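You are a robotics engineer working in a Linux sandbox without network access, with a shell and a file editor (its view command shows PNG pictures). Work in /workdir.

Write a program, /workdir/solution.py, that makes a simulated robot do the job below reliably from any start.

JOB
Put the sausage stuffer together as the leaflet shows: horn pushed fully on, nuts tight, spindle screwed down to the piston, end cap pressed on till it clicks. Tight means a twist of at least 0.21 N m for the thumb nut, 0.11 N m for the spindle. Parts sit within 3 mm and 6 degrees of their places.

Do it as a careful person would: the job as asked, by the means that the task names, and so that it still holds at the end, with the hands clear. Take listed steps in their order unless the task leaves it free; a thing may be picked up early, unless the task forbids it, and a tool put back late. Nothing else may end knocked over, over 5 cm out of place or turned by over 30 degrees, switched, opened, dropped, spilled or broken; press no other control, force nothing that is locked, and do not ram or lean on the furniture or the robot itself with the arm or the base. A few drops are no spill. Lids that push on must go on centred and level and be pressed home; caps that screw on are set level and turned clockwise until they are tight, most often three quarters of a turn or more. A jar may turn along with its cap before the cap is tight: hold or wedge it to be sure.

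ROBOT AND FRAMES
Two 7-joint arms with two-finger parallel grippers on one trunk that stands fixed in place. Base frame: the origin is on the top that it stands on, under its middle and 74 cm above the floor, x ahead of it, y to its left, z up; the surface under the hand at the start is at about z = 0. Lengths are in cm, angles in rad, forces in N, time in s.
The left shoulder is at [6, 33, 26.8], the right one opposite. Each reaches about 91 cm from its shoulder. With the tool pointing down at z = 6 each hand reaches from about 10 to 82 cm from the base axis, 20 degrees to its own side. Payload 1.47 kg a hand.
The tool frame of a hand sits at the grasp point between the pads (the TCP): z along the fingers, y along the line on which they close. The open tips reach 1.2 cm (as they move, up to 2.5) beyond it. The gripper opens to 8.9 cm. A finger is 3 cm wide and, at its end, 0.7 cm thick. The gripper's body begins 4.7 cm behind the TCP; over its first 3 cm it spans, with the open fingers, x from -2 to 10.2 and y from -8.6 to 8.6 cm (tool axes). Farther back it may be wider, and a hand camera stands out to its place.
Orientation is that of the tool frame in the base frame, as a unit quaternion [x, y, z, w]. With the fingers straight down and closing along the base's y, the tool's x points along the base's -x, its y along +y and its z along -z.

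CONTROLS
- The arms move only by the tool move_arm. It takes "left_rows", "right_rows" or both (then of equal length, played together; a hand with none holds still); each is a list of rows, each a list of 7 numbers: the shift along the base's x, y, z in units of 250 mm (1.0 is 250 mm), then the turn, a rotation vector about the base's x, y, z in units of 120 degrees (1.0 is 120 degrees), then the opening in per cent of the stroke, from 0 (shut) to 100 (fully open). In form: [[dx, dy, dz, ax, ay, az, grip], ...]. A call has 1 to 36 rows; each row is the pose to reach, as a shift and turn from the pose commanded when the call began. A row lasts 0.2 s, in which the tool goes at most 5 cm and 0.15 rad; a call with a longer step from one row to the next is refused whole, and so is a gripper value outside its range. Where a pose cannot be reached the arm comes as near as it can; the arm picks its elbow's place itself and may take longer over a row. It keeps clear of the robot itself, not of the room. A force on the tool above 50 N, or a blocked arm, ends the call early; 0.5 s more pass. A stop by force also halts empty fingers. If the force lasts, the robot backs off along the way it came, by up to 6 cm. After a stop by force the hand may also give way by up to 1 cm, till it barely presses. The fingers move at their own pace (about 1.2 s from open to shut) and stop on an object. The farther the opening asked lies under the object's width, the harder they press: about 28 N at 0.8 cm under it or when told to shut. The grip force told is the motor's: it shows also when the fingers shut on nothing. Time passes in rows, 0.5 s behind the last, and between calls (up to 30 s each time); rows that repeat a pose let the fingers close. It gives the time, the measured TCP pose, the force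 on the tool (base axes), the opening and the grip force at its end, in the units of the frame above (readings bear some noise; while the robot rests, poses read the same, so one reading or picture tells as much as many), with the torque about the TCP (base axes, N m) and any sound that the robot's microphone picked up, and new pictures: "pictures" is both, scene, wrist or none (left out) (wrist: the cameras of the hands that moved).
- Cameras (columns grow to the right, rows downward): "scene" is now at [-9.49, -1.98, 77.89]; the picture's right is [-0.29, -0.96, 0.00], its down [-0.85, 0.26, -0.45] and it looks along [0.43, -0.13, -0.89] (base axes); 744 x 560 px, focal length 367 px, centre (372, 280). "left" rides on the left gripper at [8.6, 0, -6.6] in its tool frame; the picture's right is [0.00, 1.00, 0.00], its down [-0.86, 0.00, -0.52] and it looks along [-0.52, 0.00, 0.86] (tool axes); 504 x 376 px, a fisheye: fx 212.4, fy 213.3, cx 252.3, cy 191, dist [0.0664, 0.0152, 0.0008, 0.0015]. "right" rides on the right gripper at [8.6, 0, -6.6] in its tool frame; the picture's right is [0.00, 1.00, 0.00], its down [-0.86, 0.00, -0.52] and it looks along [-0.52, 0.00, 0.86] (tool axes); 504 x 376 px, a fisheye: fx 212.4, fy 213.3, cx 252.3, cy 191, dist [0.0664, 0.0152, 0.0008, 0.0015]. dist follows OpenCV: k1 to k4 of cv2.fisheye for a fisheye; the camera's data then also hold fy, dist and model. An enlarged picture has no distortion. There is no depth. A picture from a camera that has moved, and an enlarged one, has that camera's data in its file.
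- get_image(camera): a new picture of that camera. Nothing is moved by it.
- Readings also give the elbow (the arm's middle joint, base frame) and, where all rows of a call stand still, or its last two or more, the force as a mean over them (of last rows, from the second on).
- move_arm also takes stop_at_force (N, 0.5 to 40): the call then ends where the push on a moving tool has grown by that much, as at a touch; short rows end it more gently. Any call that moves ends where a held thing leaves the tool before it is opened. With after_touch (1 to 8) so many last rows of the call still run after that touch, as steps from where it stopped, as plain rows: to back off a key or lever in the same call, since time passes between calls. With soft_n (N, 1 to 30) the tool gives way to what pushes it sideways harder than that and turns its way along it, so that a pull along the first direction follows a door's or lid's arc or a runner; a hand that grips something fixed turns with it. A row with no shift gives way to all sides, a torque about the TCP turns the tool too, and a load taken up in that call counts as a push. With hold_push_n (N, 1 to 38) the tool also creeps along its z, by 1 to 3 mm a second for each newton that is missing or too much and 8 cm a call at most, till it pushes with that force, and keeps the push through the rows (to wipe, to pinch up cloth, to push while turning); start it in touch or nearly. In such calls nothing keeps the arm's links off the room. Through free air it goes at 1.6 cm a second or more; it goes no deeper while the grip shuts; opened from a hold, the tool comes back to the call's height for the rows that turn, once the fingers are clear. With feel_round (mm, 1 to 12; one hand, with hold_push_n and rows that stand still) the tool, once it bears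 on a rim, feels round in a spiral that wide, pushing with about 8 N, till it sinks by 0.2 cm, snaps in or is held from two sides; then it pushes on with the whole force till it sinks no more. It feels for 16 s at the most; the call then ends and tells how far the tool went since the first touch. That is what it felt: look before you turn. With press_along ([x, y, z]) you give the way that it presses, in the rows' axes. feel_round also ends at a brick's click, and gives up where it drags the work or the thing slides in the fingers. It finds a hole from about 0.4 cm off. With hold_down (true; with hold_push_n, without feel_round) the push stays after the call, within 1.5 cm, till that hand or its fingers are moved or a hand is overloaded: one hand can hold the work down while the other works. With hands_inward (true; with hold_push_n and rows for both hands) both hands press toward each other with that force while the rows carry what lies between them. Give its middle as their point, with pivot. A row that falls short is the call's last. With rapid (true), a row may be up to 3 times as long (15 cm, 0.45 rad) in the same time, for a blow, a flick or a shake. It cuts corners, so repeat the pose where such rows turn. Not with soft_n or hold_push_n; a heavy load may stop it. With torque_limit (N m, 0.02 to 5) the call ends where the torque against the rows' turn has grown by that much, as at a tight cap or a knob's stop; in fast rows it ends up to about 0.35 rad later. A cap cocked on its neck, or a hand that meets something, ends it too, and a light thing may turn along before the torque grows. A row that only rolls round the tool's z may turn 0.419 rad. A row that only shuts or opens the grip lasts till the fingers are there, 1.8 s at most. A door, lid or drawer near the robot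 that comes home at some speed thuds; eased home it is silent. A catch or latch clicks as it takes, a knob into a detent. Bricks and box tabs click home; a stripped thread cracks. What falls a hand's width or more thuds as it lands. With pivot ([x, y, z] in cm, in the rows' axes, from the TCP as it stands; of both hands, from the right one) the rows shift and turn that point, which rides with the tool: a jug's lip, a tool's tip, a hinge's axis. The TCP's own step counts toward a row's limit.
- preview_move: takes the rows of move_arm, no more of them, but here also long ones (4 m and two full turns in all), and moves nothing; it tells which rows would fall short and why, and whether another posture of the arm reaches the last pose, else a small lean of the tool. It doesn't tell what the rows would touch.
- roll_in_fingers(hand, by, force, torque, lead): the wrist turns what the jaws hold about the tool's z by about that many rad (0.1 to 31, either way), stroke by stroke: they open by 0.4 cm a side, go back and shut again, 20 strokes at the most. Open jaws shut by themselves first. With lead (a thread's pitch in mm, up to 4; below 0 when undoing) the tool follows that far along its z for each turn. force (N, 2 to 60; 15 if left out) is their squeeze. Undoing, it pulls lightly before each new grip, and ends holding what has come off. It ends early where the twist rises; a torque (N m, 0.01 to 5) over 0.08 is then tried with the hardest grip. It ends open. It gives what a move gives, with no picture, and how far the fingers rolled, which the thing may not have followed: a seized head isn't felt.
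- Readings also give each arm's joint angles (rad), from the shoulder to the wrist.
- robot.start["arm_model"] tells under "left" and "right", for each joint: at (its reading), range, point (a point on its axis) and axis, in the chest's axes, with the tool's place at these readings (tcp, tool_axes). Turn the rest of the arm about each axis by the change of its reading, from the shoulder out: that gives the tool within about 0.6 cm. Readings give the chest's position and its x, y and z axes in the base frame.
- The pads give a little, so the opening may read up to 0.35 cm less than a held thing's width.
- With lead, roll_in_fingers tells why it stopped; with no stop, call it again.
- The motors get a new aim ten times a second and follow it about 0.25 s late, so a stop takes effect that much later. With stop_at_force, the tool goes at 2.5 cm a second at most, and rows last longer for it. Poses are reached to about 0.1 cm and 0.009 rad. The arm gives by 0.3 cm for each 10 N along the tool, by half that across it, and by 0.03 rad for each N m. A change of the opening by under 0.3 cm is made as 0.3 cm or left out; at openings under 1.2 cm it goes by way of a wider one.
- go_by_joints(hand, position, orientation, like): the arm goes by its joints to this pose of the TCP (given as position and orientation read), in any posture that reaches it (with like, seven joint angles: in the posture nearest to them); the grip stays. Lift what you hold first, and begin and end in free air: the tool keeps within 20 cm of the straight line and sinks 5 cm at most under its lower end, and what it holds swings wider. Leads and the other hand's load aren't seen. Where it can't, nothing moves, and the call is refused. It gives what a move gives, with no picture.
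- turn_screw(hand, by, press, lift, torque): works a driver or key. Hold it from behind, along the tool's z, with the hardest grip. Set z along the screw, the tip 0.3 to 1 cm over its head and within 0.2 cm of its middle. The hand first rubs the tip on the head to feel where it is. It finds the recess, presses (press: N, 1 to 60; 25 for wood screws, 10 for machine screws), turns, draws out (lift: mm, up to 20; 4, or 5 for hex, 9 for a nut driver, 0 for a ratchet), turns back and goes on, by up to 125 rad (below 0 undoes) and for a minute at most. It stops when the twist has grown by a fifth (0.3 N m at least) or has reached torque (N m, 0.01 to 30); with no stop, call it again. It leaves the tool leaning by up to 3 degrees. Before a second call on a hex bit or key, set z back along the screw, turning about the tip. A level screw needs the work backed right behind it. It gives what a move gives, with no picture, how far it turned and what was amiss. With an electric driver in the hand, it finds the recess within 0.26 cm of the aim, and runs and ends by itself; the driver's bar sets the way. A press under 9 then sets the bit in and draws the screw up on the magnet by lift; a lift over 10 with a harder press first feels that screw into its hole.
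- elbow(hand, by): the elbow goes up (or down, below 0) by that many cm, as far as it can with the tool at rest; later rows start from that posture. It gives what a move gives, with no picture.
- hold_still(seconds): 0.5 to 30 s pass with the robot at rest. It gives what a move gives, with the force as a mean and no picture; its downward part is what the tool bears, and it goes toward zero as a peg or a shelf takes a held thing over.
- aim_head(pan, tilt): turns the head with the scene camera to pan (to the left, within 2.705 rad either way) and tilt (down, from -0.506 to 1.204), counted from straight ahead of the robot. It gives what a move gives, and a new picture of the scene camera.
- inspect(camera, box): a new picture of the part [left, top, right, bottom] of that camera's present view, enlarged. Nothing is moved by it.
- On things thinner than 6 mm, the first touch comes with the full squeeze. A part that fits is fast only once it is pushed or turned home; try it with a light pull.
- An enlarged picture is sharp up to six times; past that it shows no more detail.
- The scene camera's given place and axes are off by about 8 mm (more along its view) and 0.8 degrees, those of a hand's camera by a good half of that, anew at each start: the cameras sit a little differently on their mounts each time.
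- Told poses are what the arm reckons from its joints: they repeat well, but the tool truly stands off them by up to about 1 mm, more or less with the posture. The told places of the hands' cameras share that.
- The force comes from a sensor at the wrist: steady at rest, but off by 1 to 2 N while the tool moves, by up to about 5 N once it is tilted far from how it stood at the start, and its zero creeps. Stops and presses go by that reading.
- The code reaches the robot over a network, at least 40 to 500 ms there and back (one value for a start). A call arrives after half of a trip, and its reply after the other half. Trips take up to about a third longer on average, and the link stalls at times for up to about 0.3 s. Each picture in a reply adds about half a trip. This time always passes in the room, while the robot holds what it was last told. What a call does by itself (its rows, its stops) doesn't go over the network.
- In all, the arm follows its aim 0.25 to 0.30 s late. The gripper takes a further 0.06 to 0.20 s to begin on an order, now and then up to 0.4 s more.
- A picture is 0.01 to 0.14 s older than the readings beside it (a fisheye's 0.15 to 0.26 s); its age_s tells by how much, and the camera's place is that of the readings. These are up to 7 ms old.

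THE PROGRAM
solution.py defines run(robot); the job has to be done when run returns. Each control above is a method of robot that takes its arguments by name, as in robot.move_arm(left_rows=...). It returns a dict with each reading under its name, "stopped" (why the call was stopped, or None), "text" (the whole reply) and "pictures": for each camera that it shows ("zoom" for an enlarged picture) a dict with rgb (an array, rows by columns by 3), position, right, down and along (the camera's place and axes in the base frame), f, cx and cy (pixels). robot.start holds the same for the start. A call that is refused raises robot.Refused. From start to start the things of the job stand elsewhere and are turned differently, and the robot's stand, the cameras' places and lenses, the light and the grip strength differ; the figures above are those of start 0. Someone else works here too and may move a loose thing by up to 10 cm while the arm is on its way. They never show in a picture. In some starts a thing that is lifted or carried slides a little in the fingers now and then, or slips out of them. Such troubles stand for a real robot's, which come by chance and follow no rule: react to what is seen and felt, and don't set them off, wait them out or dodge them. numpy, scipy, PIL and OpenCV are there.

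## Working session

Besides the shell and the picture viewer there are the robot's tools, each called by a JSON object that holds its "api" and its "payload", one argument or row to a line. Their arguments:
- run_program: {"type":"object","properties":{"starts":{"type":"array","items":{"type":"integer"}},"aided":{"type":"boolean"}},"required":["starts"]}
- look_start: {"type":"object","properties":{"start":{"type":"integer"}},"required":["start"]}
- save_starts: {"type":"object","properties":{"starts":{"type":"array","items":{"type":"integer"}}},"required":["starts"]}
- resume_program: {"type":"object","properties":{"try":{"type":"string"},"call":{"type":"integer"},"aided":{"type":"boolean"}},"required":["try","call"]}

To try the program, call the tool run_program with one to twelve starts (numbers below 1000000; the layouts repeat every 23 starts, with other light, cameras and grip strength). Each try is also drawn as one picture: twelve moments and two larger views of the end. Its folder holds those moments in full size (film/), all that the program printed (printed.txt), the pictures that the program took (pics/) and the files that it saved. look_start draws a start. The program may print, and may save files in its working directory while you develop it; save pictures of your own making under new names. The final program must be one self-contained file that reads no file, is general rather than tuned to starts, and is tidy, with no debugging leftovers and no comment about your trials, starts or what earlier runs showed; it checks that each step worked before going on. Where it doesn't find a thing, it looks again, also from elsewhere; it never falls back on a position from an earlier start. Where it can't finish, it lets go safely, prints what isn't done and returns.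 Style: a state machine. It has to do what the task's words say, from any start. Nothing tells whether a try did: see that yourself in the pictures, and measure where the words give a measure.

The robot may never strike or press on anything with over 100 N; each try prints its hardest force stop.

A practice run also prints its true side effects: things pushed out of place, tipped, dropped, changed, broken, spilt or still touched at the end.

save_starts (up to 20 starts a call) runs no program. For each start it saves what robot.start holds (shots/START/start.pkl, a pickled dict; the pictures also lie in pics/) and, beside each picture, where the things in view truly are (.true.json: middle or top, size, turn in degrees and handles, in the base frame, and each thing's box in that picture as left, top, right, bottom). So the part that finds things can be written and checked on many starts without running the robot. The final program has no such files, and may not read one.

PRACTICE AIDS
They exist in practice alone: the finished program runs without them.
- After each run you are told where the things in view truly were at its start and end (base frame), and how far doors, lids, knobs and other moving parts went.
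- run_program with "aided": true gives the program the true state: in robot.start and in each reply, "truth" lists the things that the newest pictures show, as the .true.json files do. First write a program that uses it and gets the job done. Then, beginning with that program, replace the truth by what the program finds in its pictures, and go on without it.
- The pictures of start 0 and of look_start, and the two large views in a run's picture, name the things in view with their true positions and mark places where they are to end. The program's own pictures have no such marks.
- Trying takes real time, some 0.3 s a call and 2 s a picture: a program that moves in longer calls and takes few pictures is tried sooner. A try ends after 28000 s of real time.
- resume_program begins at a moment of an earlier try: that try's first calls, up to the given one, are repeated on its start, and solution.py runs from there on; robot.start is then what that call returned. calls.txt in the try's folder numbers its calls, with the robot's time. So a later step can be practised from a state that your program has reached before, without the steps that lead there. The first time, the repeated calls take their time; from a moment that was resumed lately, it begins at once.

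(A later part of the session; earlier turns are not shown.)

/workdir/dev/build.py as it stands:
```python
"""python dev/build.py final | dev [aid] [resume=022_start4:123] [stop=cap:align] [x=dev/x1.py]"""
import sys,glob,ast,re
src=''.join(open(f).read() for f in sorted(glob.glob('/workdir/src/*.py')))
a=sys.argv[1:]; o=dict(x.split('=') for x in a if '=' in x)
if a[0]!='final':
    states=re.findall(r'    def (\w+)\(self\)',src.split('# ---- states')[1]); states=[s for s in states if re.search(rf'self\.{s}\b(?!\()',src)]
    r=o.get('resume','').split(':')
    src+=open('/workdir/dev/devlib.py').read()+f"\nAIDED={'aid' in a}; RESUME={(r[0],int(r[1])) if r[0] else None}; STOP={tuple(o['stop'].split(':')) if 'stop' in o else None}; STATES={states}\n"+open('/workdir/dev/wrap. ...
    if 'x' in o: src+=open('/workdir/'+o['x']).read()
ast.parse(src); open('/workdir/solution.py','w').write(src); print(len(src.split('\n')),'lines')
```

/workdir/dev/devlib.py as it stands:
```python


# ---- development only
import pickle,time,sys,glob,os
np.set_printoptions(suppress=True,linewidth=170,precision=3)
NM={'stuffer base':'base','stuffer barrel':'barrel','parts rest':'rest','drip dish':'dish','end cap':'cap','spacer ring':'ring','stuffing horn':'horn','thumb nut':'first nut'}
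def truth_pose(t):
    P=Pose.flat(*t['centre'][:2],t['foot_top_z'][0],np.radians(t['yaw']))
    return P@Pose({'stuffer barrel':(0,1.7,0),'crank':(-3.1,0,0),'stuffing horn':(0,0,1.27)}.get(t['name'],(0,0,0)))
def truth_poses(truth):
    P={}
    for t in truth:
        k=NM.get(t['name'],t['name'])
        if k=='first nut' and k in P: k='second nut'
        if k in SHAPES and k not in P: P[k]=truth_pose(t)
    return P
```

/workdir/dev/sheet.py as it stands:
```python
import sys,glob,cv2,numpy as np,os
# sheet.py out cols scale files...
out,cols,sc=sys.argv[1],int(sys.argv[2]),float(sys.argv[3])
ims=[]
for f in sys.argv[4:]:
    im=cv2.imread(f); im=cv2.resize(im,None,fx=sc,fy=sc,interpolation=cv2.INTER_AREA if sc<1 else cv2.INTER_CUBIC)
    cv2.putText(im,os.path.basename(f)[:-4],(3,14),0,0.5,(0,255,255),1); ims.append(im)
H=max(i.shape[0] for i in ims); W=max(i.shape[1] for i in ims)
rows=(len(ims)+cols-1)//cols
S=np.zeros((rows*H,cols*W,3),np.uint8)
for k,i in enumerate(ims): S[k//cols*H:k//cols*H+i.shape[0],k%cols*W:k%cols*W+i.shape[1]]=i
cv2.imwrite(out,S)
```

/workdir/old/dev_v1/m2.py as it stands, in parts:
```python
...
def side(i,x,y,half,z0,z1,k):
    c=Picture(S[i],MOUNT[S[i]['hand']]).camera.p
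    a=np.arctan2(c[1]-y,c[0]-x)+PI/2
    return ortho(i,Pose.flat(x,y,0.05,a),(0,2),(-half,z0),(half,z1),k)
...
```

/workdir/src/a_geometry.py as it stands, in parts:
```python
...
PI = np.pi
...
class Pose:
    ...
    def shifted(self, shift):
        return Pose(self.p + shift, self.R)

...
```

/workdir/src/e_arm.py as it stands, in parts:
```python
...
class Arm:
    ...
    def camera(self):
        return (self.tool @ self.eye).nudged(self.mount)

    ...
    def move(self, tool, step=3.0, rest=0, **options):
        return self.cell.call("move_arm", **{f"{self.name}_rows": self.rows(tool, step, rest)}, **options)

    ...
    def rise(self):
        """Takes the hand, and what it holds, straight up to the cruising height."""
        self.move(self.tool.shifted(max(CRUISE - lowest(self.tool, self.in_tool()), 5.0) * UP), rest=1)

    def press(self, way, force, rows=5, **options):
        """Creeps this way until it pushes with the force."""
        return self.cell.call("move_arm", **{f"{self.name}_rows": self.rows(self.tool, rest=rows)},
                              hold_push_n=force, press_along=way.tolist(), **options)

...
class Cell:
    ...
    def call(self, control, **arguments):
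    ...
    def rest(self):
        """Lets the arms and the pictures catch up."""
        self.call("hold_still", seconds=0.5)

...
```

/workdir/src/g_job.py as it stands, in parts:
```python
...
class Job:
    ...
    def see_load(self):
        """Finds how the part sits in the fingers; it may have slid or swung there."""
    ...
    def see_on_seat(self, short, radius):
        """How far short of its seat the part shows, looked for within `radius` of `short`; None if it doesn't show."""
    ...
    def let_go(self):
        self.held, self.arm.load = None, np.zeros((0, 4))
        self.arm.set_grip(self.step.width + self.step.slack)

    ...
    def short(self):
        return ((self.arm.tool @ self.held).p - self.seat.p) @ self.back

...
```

```bash
cd /workdir; for s in 4 0 1; do echo "=== $s"; awk '/horn carry/{f=1} f' runs/024_start$s/log.txt | cut -c1-270 | head -$([ $s = 4 ] && echo 52 || echo 22); done; python dev/sheet.py pics/s.png 6 0.6 $(ls runs/024_start0/v*horn* | tail -5) $(ls runs/024_start1/v*horn* | tail -5) $(ls runs/024_start4/v*horn* | tail -5) $(ls runs/024_start4/v*cross* | head -4) 
```

```text
=== 4
#121 t=170 real=168 horn carry left
#125 t=179 real=179 horn brace left
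   #129 move_arm right {'stop_at_force': 8} ->  [37.63  3.07 13.67] F [0.4, 0.2, -0.2] M [-0.01, 0.07, 0.04] open 0.0 22.9
   #130 move_arm right {'hold_push_n': 25, 'press_along': [-0.0, -0.0, -1.0], 'hold_down': True} ->  [38.24  3.18 12.82] F [1.5, -2.0, 23.8] M [0.08, 0.4, 0.08] open 0.0 22.9
#130 t=192 real=193 horn align left
   #133 see_load sup 0.82 d [ 0.01 -0.    0.04] [-0.  -0.   0.5] at [21.    4.71  5.16] -7.9
   #134 see_seat sup 0.56 d [ 0.02 -0.04  0.  ] [-0.  -0.   0.2] at [23.24  4.59  5.2 ] -93.3
#136 t=198 real=204 horn insert left
   #137 move_arm left {'stop_at_force': 5} ->  row 7 (left hand): force [24.31  4.52  7.24] F [2.4, 0.1, -0.5] M [0.02, -0.05, 0.0] open 2.48 28.3
   #138 move_arm left {'hold_push_n': 36, 'press_along': [0.9983120499247531, -0.058068433582319896, 0.0010526140598358684]} ->  [26.09  4.37  7.2 ] F [-36.7, 1.1, 15.1] M [0.01, 0.49, 0.09] open 2.48 27.8
   #139 move_arm left {'hold_push_n': 1, 'press_along': [0.9983120499247531, -0.058068433582319896, 0.0010526140598358684]} ->  [26.    4.38  7.21] F [-2.9, -0.2, 0.7] M [-0.01, 0.03, -0.03] open 2.48 28.2
   #141 see_load sup 0.84 d [-0.03 -0.02 -0.04] [ 0.   0.2 -0.6] at [25.65  4.4   5.21] -9.1
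#141 t=206 real=221 horn release left
   #143 see_seat sup 0.00 d [0. 0. 0.] [0. 0. 0.] at [23.24  4.59  5.2 ] -93.3
   #144 see_on_seat sup 0.79 d [0.03 0.27 0.03] [0. 0. 0.] at [25.6   4.41  5.22] -93.3
#146 t=212 real=229 piston approach left
   #152 see_lying sup 0.88 d [-0.06 -0.04  0.  ] [0. 0. 0.] at [ 17.84 -11.65   0.  ] -125.0
#152 t=219 real=235 piston take left
   #153 move_arm left {'stop_at_force': 8} ->  [ 17.8  -11.76   8.88] F [0.0, 0.0, 0.3] M [0.01, 0.0, 0.0] open 3.96 0.0
   #154 see_lying sup 0.89 d [-0.01  0.03  0.  ] [0. 0. 0.] at [ 17.86 -11.65   0.  ] -125.0
   #155 move_arm left {'stop_at_force': 8} ->  [ 17.82 -11.66   5.42] F [0.2, -0.3, 0.4] M [0.04, 0.03, 0.0] open 3.96 0.0
#157 t=231 real=244 piston carry left
#159 t=234 real=248 piston align left
   #162 see_load sup 0.60 d [ 0.01 -0.    0.  ] [ 0. -0. -0.] at [33.68  4.01 19.6 ] -173.2
   #163 see_seat sup 0.85 d [ 0.05  0.03 -0.02] [ 0.   0.  -0.4] at [33.77  3.91 10.99] -123.7
#166 t=240 real=256 piston insert left
   #167 move_arm left {'stop_at_force': 10.0, 'soft_n': 1.5} ->  row 18 (left hand): force [33.77  3.92 13.19] F [-0.2, 0.0, 0.7] M [0.04, 0.0, 0.0] open 1.8 28.0
   #169 see_load sup 0.61 d [ 0.01  0.   -0.04] [-0.  -0.1 -0. ] at [33.77  3.91 11.13] -147.9
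#169 t=246 real=263 piston release left
   #172 see_on_seat sup 0.86 d [0.03 0.04 0.06] [0. 0. 0.] at [33.78  3.86  7.85] -123.7
#172 t=248 real=266 crossbar approach left
   #179 see_lying sup 0.74 d [ 0.04 -0.01  0.  ] [ 0.   0.  -0.7] at [ 36.23 -41.85   0.  ] -88.7
#179 t=257 real=273 crossbar take right
   #180 move_arm right {'stop_at_force': 8} ->  [ 36.19 -41.8    6.18] F [0.0, 0.0, -0.1] M [0.0, 0.0, 0.01] open 5.17 0.0
   #181 see_lying sup 0.68 d [-0.01 -0.02  0.  ] [ 0.   0.  -0.1] at [ 36.21 -41.85   0.  ] -88.8
   #182 move_arm right {'stop_at_force': 8} ->  [ 36.23 -41.83   2.6 ] F [-0.1, 0.1, 0.3] M [-0.01, -0.02, 0.01] open 5.17 0.1
#184 t=270 real=284 crossbar carry right
#186 t=274 real=291 crossbar align right
   #189 see_load sup 0.70 d [-0.05  0.03  0.08] [-0.   0.1  0.8] at [33.79  4.08 20.25] 72.5
   #190 see_seat sup 0.00 d [0. 0. 0.] [0. 0. 0.] at [33.81  3.97 15.8 ] -93.5
   TROUBLE the base isn't where it was
#190 t=277 real=296 crossbar recover right
#192 t=280 real=299 crossbar survey right
#203 t=287 real=315 crossbar carry right
#205 t=293 real=320 crossbar align right
   #208 see_load sup 0.76 d [0.01 0.02 0.01] [ 0.   0.2 -0. ] at [33.84  3.95 20.46] 56.6
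   #208 see_seat sup 0.00 d [0. 0. 0.] [0. 0. 0.] at [33.79  3.96 15.8 ] -93.0
   TROUBLE the base isn't where it was
#208 t=296 real=324 crossbar recover right
#209 t=298 real=326 crossbar survey right
#219 t=302 real=339 crossbar carry right
#221 t=309 real=344 crossbar align right
=== 0
#107 t=151 real=158 horn carry right
#109 t=155 real=163 horn brace right
   #114 move_arm left {'stop_at_force': 8} ->  [39.73 -5.87 13.82] F [1.0, 0.4, -0.6] M [-0.07, 0.18, -0.02] open 0.0 22.7
   #115 move_arm left {'hold_push_n': 25, 'press_along': [-0.0, -0.0, -1.0], 'hold_down': True} ->  [40.51 -6.08 12.61] F [5.7, -0.7, 18.0] M [-0.23, 0.43, 0.03] open 0.0 22.6
#115 t=168 real=178 horn align right
   #118 see_load sup 0.89 d [-0.   -0.01 -0.07] [0.  0.5 0. ] at [22.31 -6.5   5.28] 1.1
   #119 see_seat sup 0.53 d [-0.1   0.08 -0.04] [ 0.  -0.   0.4] at [25.39 -6.42  5.21] -89.6
#122 t=175 real=189 horn insert right
   #123 move_arm right {'stop_at_force': 5} ->  row 5 (right hand): force [26.13 -6.44  7.23] F [1.8, 0.5, -1.2] M [-0.06, 0.03, 0.02] open 2.48 27.8
   #124 move_arm right {'hold_push_n': 36, 'press_along': [0.9999735091539319, 0.006846224403074522, 0.0024718822326730214]} ->  [27.32 -6.47  7.21] F [-35.0, -0.2, 14.8] M [-0.05, 0.71, -0.11] open 2.48 28.3
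   #125 move_arm right {'hold_push_n': 1, 'press_along': [0.9999735091539319, 0.006846224403074522, 0.0024718822326730214]} ->  [27.24 -6.46  7.2 ] F [-0.7, 0.4, -1.1] M [-0.09, 0.1, 0.02] open 2.48 27.4
   #127 see_load sup 0.66 d [ 0.02  0.04 -0.04] [-0.  -1.   0.3] at [26.83 -6.43  5.19] 1.6
#127 t=184 real=204 horn release right
   #130 see_seat sup 0.36 d [0.02 0.18 0.  ] [ 0.  -0.   0.2] at [25.56 -6.44  5.2 ] -89.4
   #131 see_on_seat sup 0.76 d [ 0.02 -0.64  0.04] [0. 0. 0.] at [26.85 -6.44  5.24] -89.6
   TROUBLE it doesn't sit on its seat
#131 t=187 real=210 horn recover right
#131 t=187 real=210 horn give_up right
=== 1
#107 t=174 real=197 horn carry right
#109 t=178 real=202 horn brace right
   #113 move_arm left {'stop_at_force': 8} ->  [ 37.2  -18.94  13.65] F [0.7, 0.2, -0.2] M [-0.03, 0.09, 0.02] open 0.0 22.7
   #114 move_arm left {'hold_push_n': 25, 'press_along': [-0.0, -0.0, -1.0], 'hold_down': True} ->  [ 37.63 -19.28  12.73] F [2.5, 0.2, 23.7] M [-0.03, 0.38, 0.03] open 0.0 22.0
#114 t=192 real=218 horn align right
   #117 see_load sup 0.75 d [-0.03 -0.   -0.13] [-0.   1.3  0.2] at [ 20.5  -17.01   5.34] -2.2
   #118 see_seat sup 0.58 d [ 0.2  -0.12  0.04] [-0. -0.  1.] at [ 22.73 -17.25   5.17] -91.9
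#121 t=200 real=232 horn insert right
   #122 move_arm right {'stop_at_force': 5} ->  row 6 (right hand): force [ 23.42 -17.28   7.09] F [3.4, -0.1, -1.0] M [-0.01, 0.09, 0.0] open 2.36 27.5
   #123 move_arm right {'hold_push_n': 36, 'press_along': [0.999396144394142, -0.034244681222126025, 0.005886287296814975]} ->  [ 24.2  -17.4    6.96] F [-35.2, 9.8, 10.6] M [0.12, 0.72, 0.27] open 2.36 28.1
   #124 move_arm right {'hold_push_n': 1, 'press_along': [0.999396144394142, -0.034244681222126025, 0.005886287296814975]} ->  [ 24.11 -17.3    7.  ] F [-2.4, 0.6, -2.8] M [-0.04, 0.19, 0.01] open 2.32 28.5
   #126 see_load sup 0.56 d [-0.05 -0.   -0.1 ] [ 0.   0.4 -0.8] at [ 23.82 -17.3    5.03] 0.5
   #127 see_load sup 0.74 d [ 0.01 -0.03  0.21] [ 0.1 -6.9 -1. ] at [ 23.71 -17.33   4.74] 9.6
#127 t=209 real=251 horn release right
   #130 see_seat sup 0.47 d [-0.02 -0.   -0.01] [-0.  -0.   0.1] at [ 22.73 -17.23   5.17] -91.8
   #131 see_on_seat sup 0.52 d [-0.01 -0.98  0.02] [0. 0. 0.] at [ 23.85 -17.26   5.2 ] -91.8
   TROUBLE it doesn't sit on its seat
#131 t=213 real=259 horn recover right
#131 t=213 real=259 horn give_up right
```

View /workdir/pics/s.png

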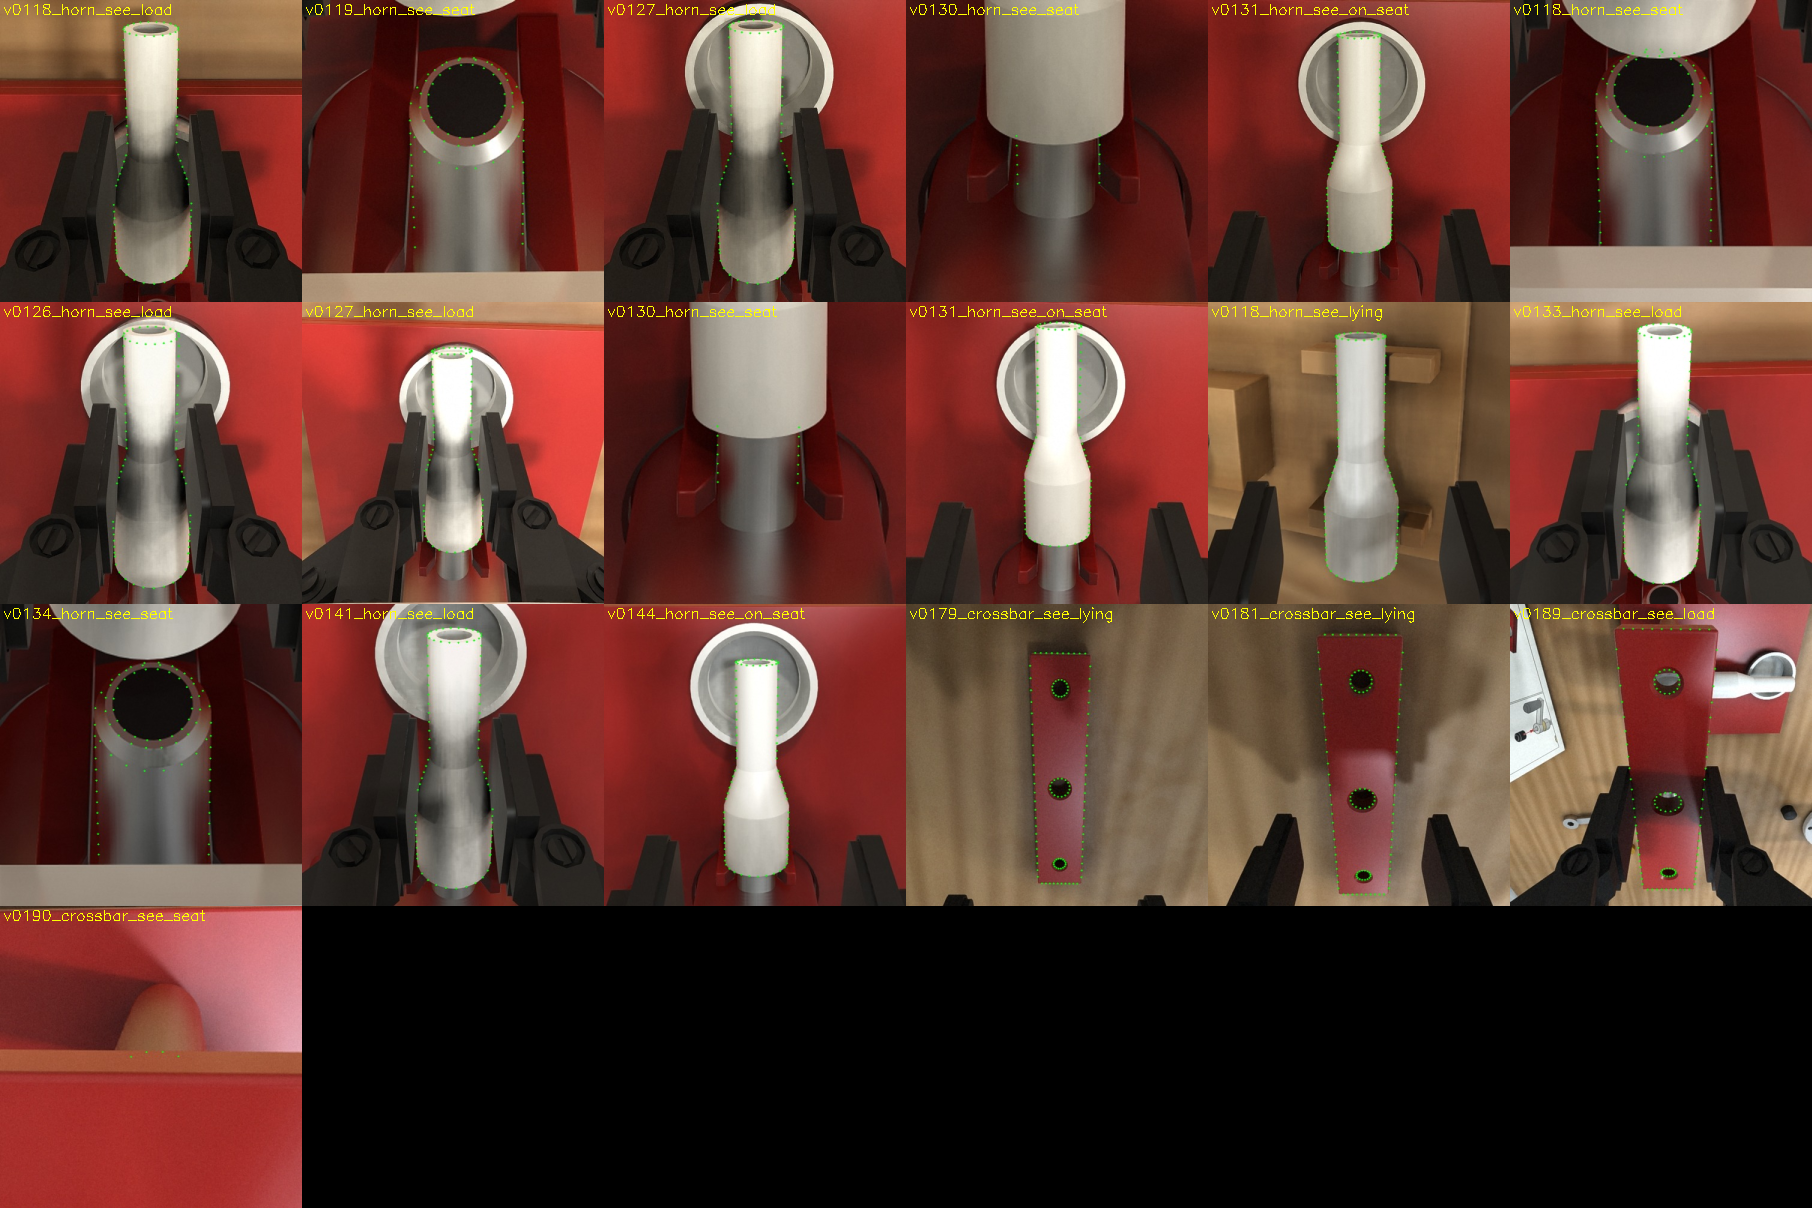

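```bash
cd /workdir
cat > dev/x1.py <<'EOF'
def experiment(j):
    a=j.arm; h=a.other; way=-j.back; j.cell.rest(); F0=a.force.copy(); p0=a.tool.p.copy()
    print('F0',F0,'helper',h.tool.p,h.force,'lean',PI-h.tool.tilt,PI-a.tool.tilt)
    a.move(a.tool.shifted(0.6*way),.3,rest=1)
    for i in range(45):
        F=a.force-F0; ax=-F@way; side=F+ax*way
        print(i,'short %.2f ax %.1f'%(j.short(),ax),'side',side.round(1),'M',j.cell.robot.last[a.name+'_moment'],'dp',(a.tool.p-p0).round(2),'| h',h.tool.p.round(2),h.force)
        if ax>34: break
        s=(0.1*way if np.linalg.norm(side)<4 else 0)+0.015*side
        j.cell.call('move_arm',**{a.name+'_rows':[[*(s/25).tolist(),0,0,0,0]]*2})
    a.press(way,1,rows=8); j.cell.rest(); j.see_load(); print('short',j.short())
    j.let_go(); a.rise(); print(j.see_on_seat(0,1.2))
EOF
python dev/build.py dev aid resume=024_start1:121 x=dev/x1.py
```

```text
1621 lines
```

{"api": "resume_program", "payload": {
  "try": "024_start1",
  "call": 121,
  "aided": true
}}

```text
start 1: the program ran to its end; ended at 257 s after 51 calls; force stops 0; side effects: st barrel is still touched; picture: runs/025_start1/film.png
truly, at the start (base frame, cm): stuffer base middle [28.9, -17.4, 7.9], turned -93.0 degrees; drip dish middle [30.7, -53.0, 1.1], turned -72.0 degrees; stuffer barrel middle [32.2, -37.3, 5.0], turned 84.0 degrees; stuffing horn middle [37.6, 3.6, 2.7], turned -60.0 degrees; piston middle [18.4, -38.1, 2.1], turned -67.0 degrees; crossbar middle [43.3, -40.6, 0.6], turned -96.0 degrees; spacer ring middle [8.0, -4.4, 0.4], turned 166.0 degrees; crank middle [32.3, 17.2, 2.2], turned -36.0 degrees; thumb nut middle [13.1, -23.2, 0.7], turned -130.0 degrees; thumb nut middle [38.3, -52.8, 0.7], turned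 148.0 degrees; spindle middle [40.8, -2.0, 6.6], turned -60.0 degrees; end cap middle [46.7, 16.1, 0.9], turned 89.0 degrees; leaflet middle [61.2, -19.6, 13.3], turned -92.0 degrees; parts rest middle [39.0, 1.0, 1.6], turned -60.0 degrees
truly, at the end (base frame, cm): stuffer base middle [28.9, -17.4, 7.9], turned -93.0 degrees; drip dish middle [22.6, -17.2, 2.1], turned -32.0 degrees; stuffer barrel middle [31.7, -17.4, 6.0], turned -93.0 degrees; stuffing horn middle [25.2, -17.1, 5.3], turned -94.0 degrees; piston middle [18.4, -38.1, 2.1], turned -67.0 degrees; crossbar middle [43.3, -40.6, 0.6], turned -96.0 degrees; spacer ring middle [8.0, -4.4, 0.4], turned 166.0 degrees; crank middle [32.3, 17.2, 2.2], turned -36.0 degrees; thumb nut middle [13.1, -23.2, 0.7], turned -130.0 degrees; thumb nut middle [38.3, -52.8, 0.7], turned 148.0 degrees; spindle middle [40.8, -2.0, 6.6], turned -60.0 degrees; end cap middle [46.7, 16.1, 0.9], turned 89.0 degrees; parts rest middle [39.0, 1.0, 1.6], turned -60.0 degrees; leaflet middle [61.2, -19.6, 13.3], turned -92.0 degrees
0.  -0.7  2.9] M [-0.04, 0.32, -0.03] dp [2.42 0.   0.04] | h [ 37.75 -19.36  12.7 ] [ 4.4 -0.9 24.6]
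26 short 0.06 ax 17.5 side [-0.  -0.5  3.7] M [-0.01, 0.33, -0.04] dp [2.46 0.01 0.06] | h [ 37.75 -19.36  12.7 ] [ 4.3 -0.8 24.3]
27 short -0.09 ax 14.6 side [ 0.   0.2 -0. ] M [0.01, 0.44, -0.02] dp [ 2.61 -0.04  0.07] | h [ 37.77 -19.35  12.7 ] [ 4.6 -1.1 24.3]
28 short -0.14 ax 15.9 side [0.  0.3 0.5] M [0.0, 0.41, -0.03] dp [ 2.66 -0.04  0.08] | h [ 37.77 -19.35  12.7 ] [ 4.7 -1.  24.3]
29 short -0.18 ax 16.4 side [0.  0.2 0.8] M [0.01, 0.42, -0.05] dp [ 2.7  -0.03  0.09] | h [ 37.77 -19.35  12.7 ] [ 4.6 -1.3 24.2]
30 short -0.25 ax 17.6 side [-0.   0.1  1.2] M [0.01, 0.46, -0.05] dp [ 2.78 -0.04  0.08] | h [ 37.77 -19.35  12.7 ] [ 4.7 -0.9 24.3]
31 short -0.35 ax 18.2 side [0.  0.3 1.3] M [-0.01, 0.45, -0.06] dp [ 2.88 -0.05  0.11] | h [ 37.77 -19.35  12.7 ] [ 4.7 -1.3 24.4]
32 short -0.40 ax 19.5 side [0.  0.6 1.9] M [0.0, 0.47, -0.06] dp [ 2.93 -0.05  0.11] | h [ 37.77 -19.35  12.7 ] [ 4.6 -1.2 24.2]
33 short -0.38 ax 21.2 side [0.1 1.8 0. ] M [0.01, 0.52, -0.07] dp [ 2.92 -0.04  0.08] | h [ 37.78 -19.35  12.7 ] [ 4.5 -1.2 24.3]
34 short -0.38 ax 25.0 side [0.  1.8 4.1] M [0.01, 0.54, -0.09] dp [ 2.92 -0.04  0.09] | h [ 37.78 -19.35  12.7 ] [ 4.7 -1.3 24.1]
35 short -0.39 ax 23.9 side [0.1 2.4 1.2] M [0.05, 0.56, -0.07] dp [ 2.93 -0.05  0.09] | h [ 37.78 -19.35  12.7 ] [ 4.7 -1.1 24.3]
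36 short -0.39 ax 25.5 side [-0.   0.3  3.2] M [0.0, 0.57, -0.11] dp [ 2.94 -0.04  0.1 ] | h [ 37.78 -19.35  12.7 ] [ 4.8 -1.2 24.2]
37 short -0.40 ax 26.8 side [0.  1.3 1.4] M [0.01, 0.63, -0.12] dp [ 2.95 -0.03  0.11] | h [ 37.78 -19.35  12.7 ] [ 4.5 -1.2 24.4]
38 short -0.40 ax 28.9 side [0.1 1.9 2.2] M [0.04, 0.69, -0.11] dp [ 2.96 -0.04  0.12] | h [ 37.78 -19.35  12.7 ] [ 4.8 -1.1 24.3]
39 short -0.41 ax 31.2 side [0.1 2.5 3.2] M [0.04, 0.7, -0.1] dp [ 2.97 -0.04  0.13] | h [ 37.78 -19.35  12.7 ] [ 4.9 -1.  24.2]
40 short -0.42 ax 30.4 side [-0.   0.3  3.9] M [-0.03, 0.69, -0.15] dp [ 2.98 -0.02  0.14] | h [ 37.78 -19.35  12.7 ] [ 4.9 -1.2 24.1]
41 short -0.44 ax 30.3 side [0.1 3.2 1. ] M [-0.01, 0.67, -0.1] dp [ 3.   -0.03  0.17] | h [ 37.79 -19.35  12.7 ] [ 4.8 -1.3 24.3]
42 short -0.44 ax 32.2 side [0.  0.7 2.2] M [0.06, 0.64, -0.08] dp [ 3.   -0.03  0.17] | h [ 37.79 -19.35  12.7 ] [ 4.8 -1.3 24.2]
43 short -0.45 ax 34.8 side [0.  1.2 3.3] M [0.02, 0.62, -0.06] dp [ 3.01 -0.03  0.17] | h [ 37.79 -19.35  12.7 ] [ 5.2 -1.3 24.2]
short -0.4432625610674078
None
```

```bash
cd /workdir; head -30 runs/025_start1/printed.txt; cat runs/025_start1/log.txt | cut -c1-250; python dev/sheet.py pics/s.png 3 1 runs/025_start1/v*
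```

```text
F0 [ 0.5  0.2 -0.4] helper [ 37.61 -19.28  12.7 ] [ 2.6  0.  23.5] lean 0.5019181728079158 0.1682599380274752
0 short 1.90 ax -0.0 side [-0.  -0.1  0.1] M [-0.01, 0.08, 0.0] dp [ 0.57 -0.02  0.02] | h [ 37.61 -19.29  12.7 ] [ 2.6  0.2 23.9]
1 short 1.81 ax 0.2 side [-0.  -0.   0.1] M [-0.03, 0.06, 0.01] dp [ 0.66 -0.03  0.04] | h [ 37.61 -19.29  12.7 ] [ 2.6  0.1 23.8]
2 short 1.78 ax 2.8 side [ 0.  -0.1 -1.1] M [-0.04, 0.15, 0.01] dp [ 0.7  -0.1  -0.01] | h [ 37.61 -19.29  12.7 ] [ 2.6  0.1 23.8]
3 short 1.76 ax 5.4 side [-0.  -0.6  0.8] M [-0.05, 0.14, -0.01] dp [ 0.73 -0.07 -0.01] | h [ 37.61 -19.29  12.7 ] [ 2.7  0.1 23.8]
4 short 1.75 ax 9.9 side [0.  1.5 2.8] M [-0.03, 0.1, 0.06] dp [ 0.74 -0.08 -0.02] | h [ 37.61 -19.29  12.7 ] [ 2.5  0.  23.7]
5 short 1.74 ax 8.6 side [0.1 1.6 0.4] M [0.03, 0.16, 0.1] dp [ 0.75 -0.11 -0.01] | h [ 37.63 -19.3   12.7 ] [ 2.9 -0.2 23.5]
6 short 1.74 ax 10.8 side [0.  1.  1.3] M [-0.02, 0.16, 0.05] dp [ 0.75 -0.08 -0.01] | h [ 37.62 -19.29  12.7 ] [ 2.9 -0.1 23.6]
7 short 1.71 ax 13.2 side [0.1 2.3 2.2] M [0.0, 0.17, 0.08] dp [ 0.79 -0.05  0.  ] | h [ 37.66 -19.31  12.7 ] [ 3.1 -0.5 23.6]
8 short 1.37 ax 8.4 side [0.  0.6 0.5] M [0.01, 0.22, 0.03] dp [ 1.13 -0.04  0.  ] | h [ 37.7  -19.33  12.71] [ 3.7 -0.7 23.4]
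9 short 1.32 ax 9.4 side [-0.  -0.   1.1] M [0.0, 0.23, 0.01] dp [ 1.18 -0.03 -0.01] | h [ 37.71 -19.33  12.71] [ 3.7 -0.8 23.4]
10 short 1.28 ax 8.7 side [ 0.   1.2 -0.9] M [0.0, 0.3, 0.05] dp [ 1.22 -0.01  0.03] | h [ 37.73 -19.34  12.7 ] [ 3.9 -0.4 24.7]
11 short 1.21 ax 11.3 side [0.1 2.2 0.9] M [0.06, 0.26, 0.11] dp [ 1.29 -0.06  0.02] | h [ 37.73 -19.34  12.7 ] [ 3.8 -0.1 24.8]
12 short 1.17 ax 11.3 side [ 0.1  1.8 -0. ] M [0.04, 0.31, 0.08] dp [ 1.34 -0.04  0.05] | h [ 37.75 -19.35  12.7 ] [ 4.2 -0.6 24.6]
13 short 1.08 ax 11.6 side [0.1 1.9 0.8] M [0.04, 0.26, 0.09] dp [1.42 0.01 0.02] | h [ 37.73 -19.34  12.7 ] [ 4.  -0.2 24.8]
14 short 0.96 ax 11.4 side [0.1 1.6 0.3] M [0.03, 0.3, 0.08] dp [1.55 0.02 0.05] | h [ 37.74 -19.35  12.7 ] [ 4.2 -0.5 24.6]
15 short 0.85 ax 12.0 side [0.  1.1 1.7] M [0.02, 0.22, 0.06] dp [1.66 0.04 0.  ] | h [ 37.74 -19.34  12.7 ] [ 4.2 -0.2 24.6]
16 short 0.82 ax 11.2 side [ 0.   1.3 -0. ] M [0.01, 0.3, 0.06] dp [1.69 0.03 0.02] | h [ 37.74 -19.35  12.7 ] [ 4.  -0.3 24.7]
17 short 0.67 ax 11.2 side [ 0.   1.2 -0. ] M [0.0, 0.29, 0.06] dp [1.84 0.01 0.04] | h [ 37.74 -19.35  12.7 ] [ 4.  -0.5 24.6]
18 short 0.57 ax 11.5 side [-0.  -0.7  0.4] M [-0.04, 0.25, -0.01] dp [1.94 0.03 0.04] | h [ 37.74 -19.35  12.7 ] [ 4.1 -0.4 24.6]
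19 short 0.44 ax 11.5 side [0.  0.4 0.2] M [-0.01, 0.25, 0.03] dp [2.07 0.01 0.08] | h [ 37.75 -19.35  12.7 ] [ 4.1 -0.4 24.6]
20 short 0.44 ax 11.4 side [ 0.   0.1 -0. ] M [0.01, 0.26, 0.02] dp [2.07 0.01 0.08] | h [ 37.75 -19.35  12.7 ] [ 4.3 -0.5 24.6]
21 short 0.37 ax 12.3 side [-0.  -1.2  0.7] M [-0.03, 0.24, -0.03] dp [2.14 0.01 0.04] | h [ 37.75 -19.35  12.7 ] [ 4.2 -0.6 24.6]
22 short 0.25 ax 11.5 side [ 0.   0.4 -0. ] M [-0.02, 0.25, 0.02] dp [2.26 0.01 0.05] | h [ 37.75 -19.36  12.7 ] [ 4.1 -0.7 24.4]
23 short 0.20 ax 13.1 side [0.  1.4 0.5] M [-0.01, 0.29, 0.05] dp [2.31 0.   0.06] | h [ 37.75 -19.36  12.7 ] [ 4.1 -0.8 24.5]
24 short 0.12 ax 14.5 side [-0.  -0.7  2.1] M [-0.04, 0.3, -0.02] dp [2.4  0.   0.04] | h [ 37.75 -19.36  12.7 ] [ 4.2 -0.7 24.5]
25 short 0.10 ax 15.6 side [-0.  -0.7  2.9] M [-0.04, 0.32, -0.03] dp [2.42 0.   0.04] | h [ 37.75 -19.36  12.7 ] [ 4.4 -0.9 24.6]
26 short 0.06 ax 17.5 side [-0.  -0.5  3.7] M [-0.01, 0.33, -0.04] dp [2.46 0.01 0.06] | h [ 37.75 -19.36  12.7 ] [ 4.3 -0.8 24.3]
27 short -0.09 ax 14.6 side [ 0.   0.2 -0. ] M [0.01, 0.44, -0.02] dp [ 2.61 -0.04  0.07] | h [ 37.77 -19.35  12.7 ] [ 4.6 -1.1 24.3]
28 short -0.14 ax 15.9 side [0.  0.3 0.5] M [0.0, 0.41, -0.03] dp [ 2.66 -0.04  0.08] | h [ 37.77 -19.35  12.7 ] [ 4.7 -1.  24.3]
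   #167 move_arm right {'hold_push_n': 1, 'press_along': [0.999396144394142, -0.034244681222126025, 0.005886287296814975]} ->  [ 25.5  -17.07   7.41] F [0.3, -5.4, -8.4] M [-0.16, 0.21, -0.1] open 2.36 28.4
   #169 see_load sup 0.72 d [-0.05  0.05  0.1 ] [-0.   1.3  1.2] at [ 25.17 -17.03   5.25] 5.4
   #172 see_on_seat sup 0.23 d [-0.03  0.28 -0.  ] [0. 0. 0.] at [ 25.11 -17.31   5.19] -91.9
```

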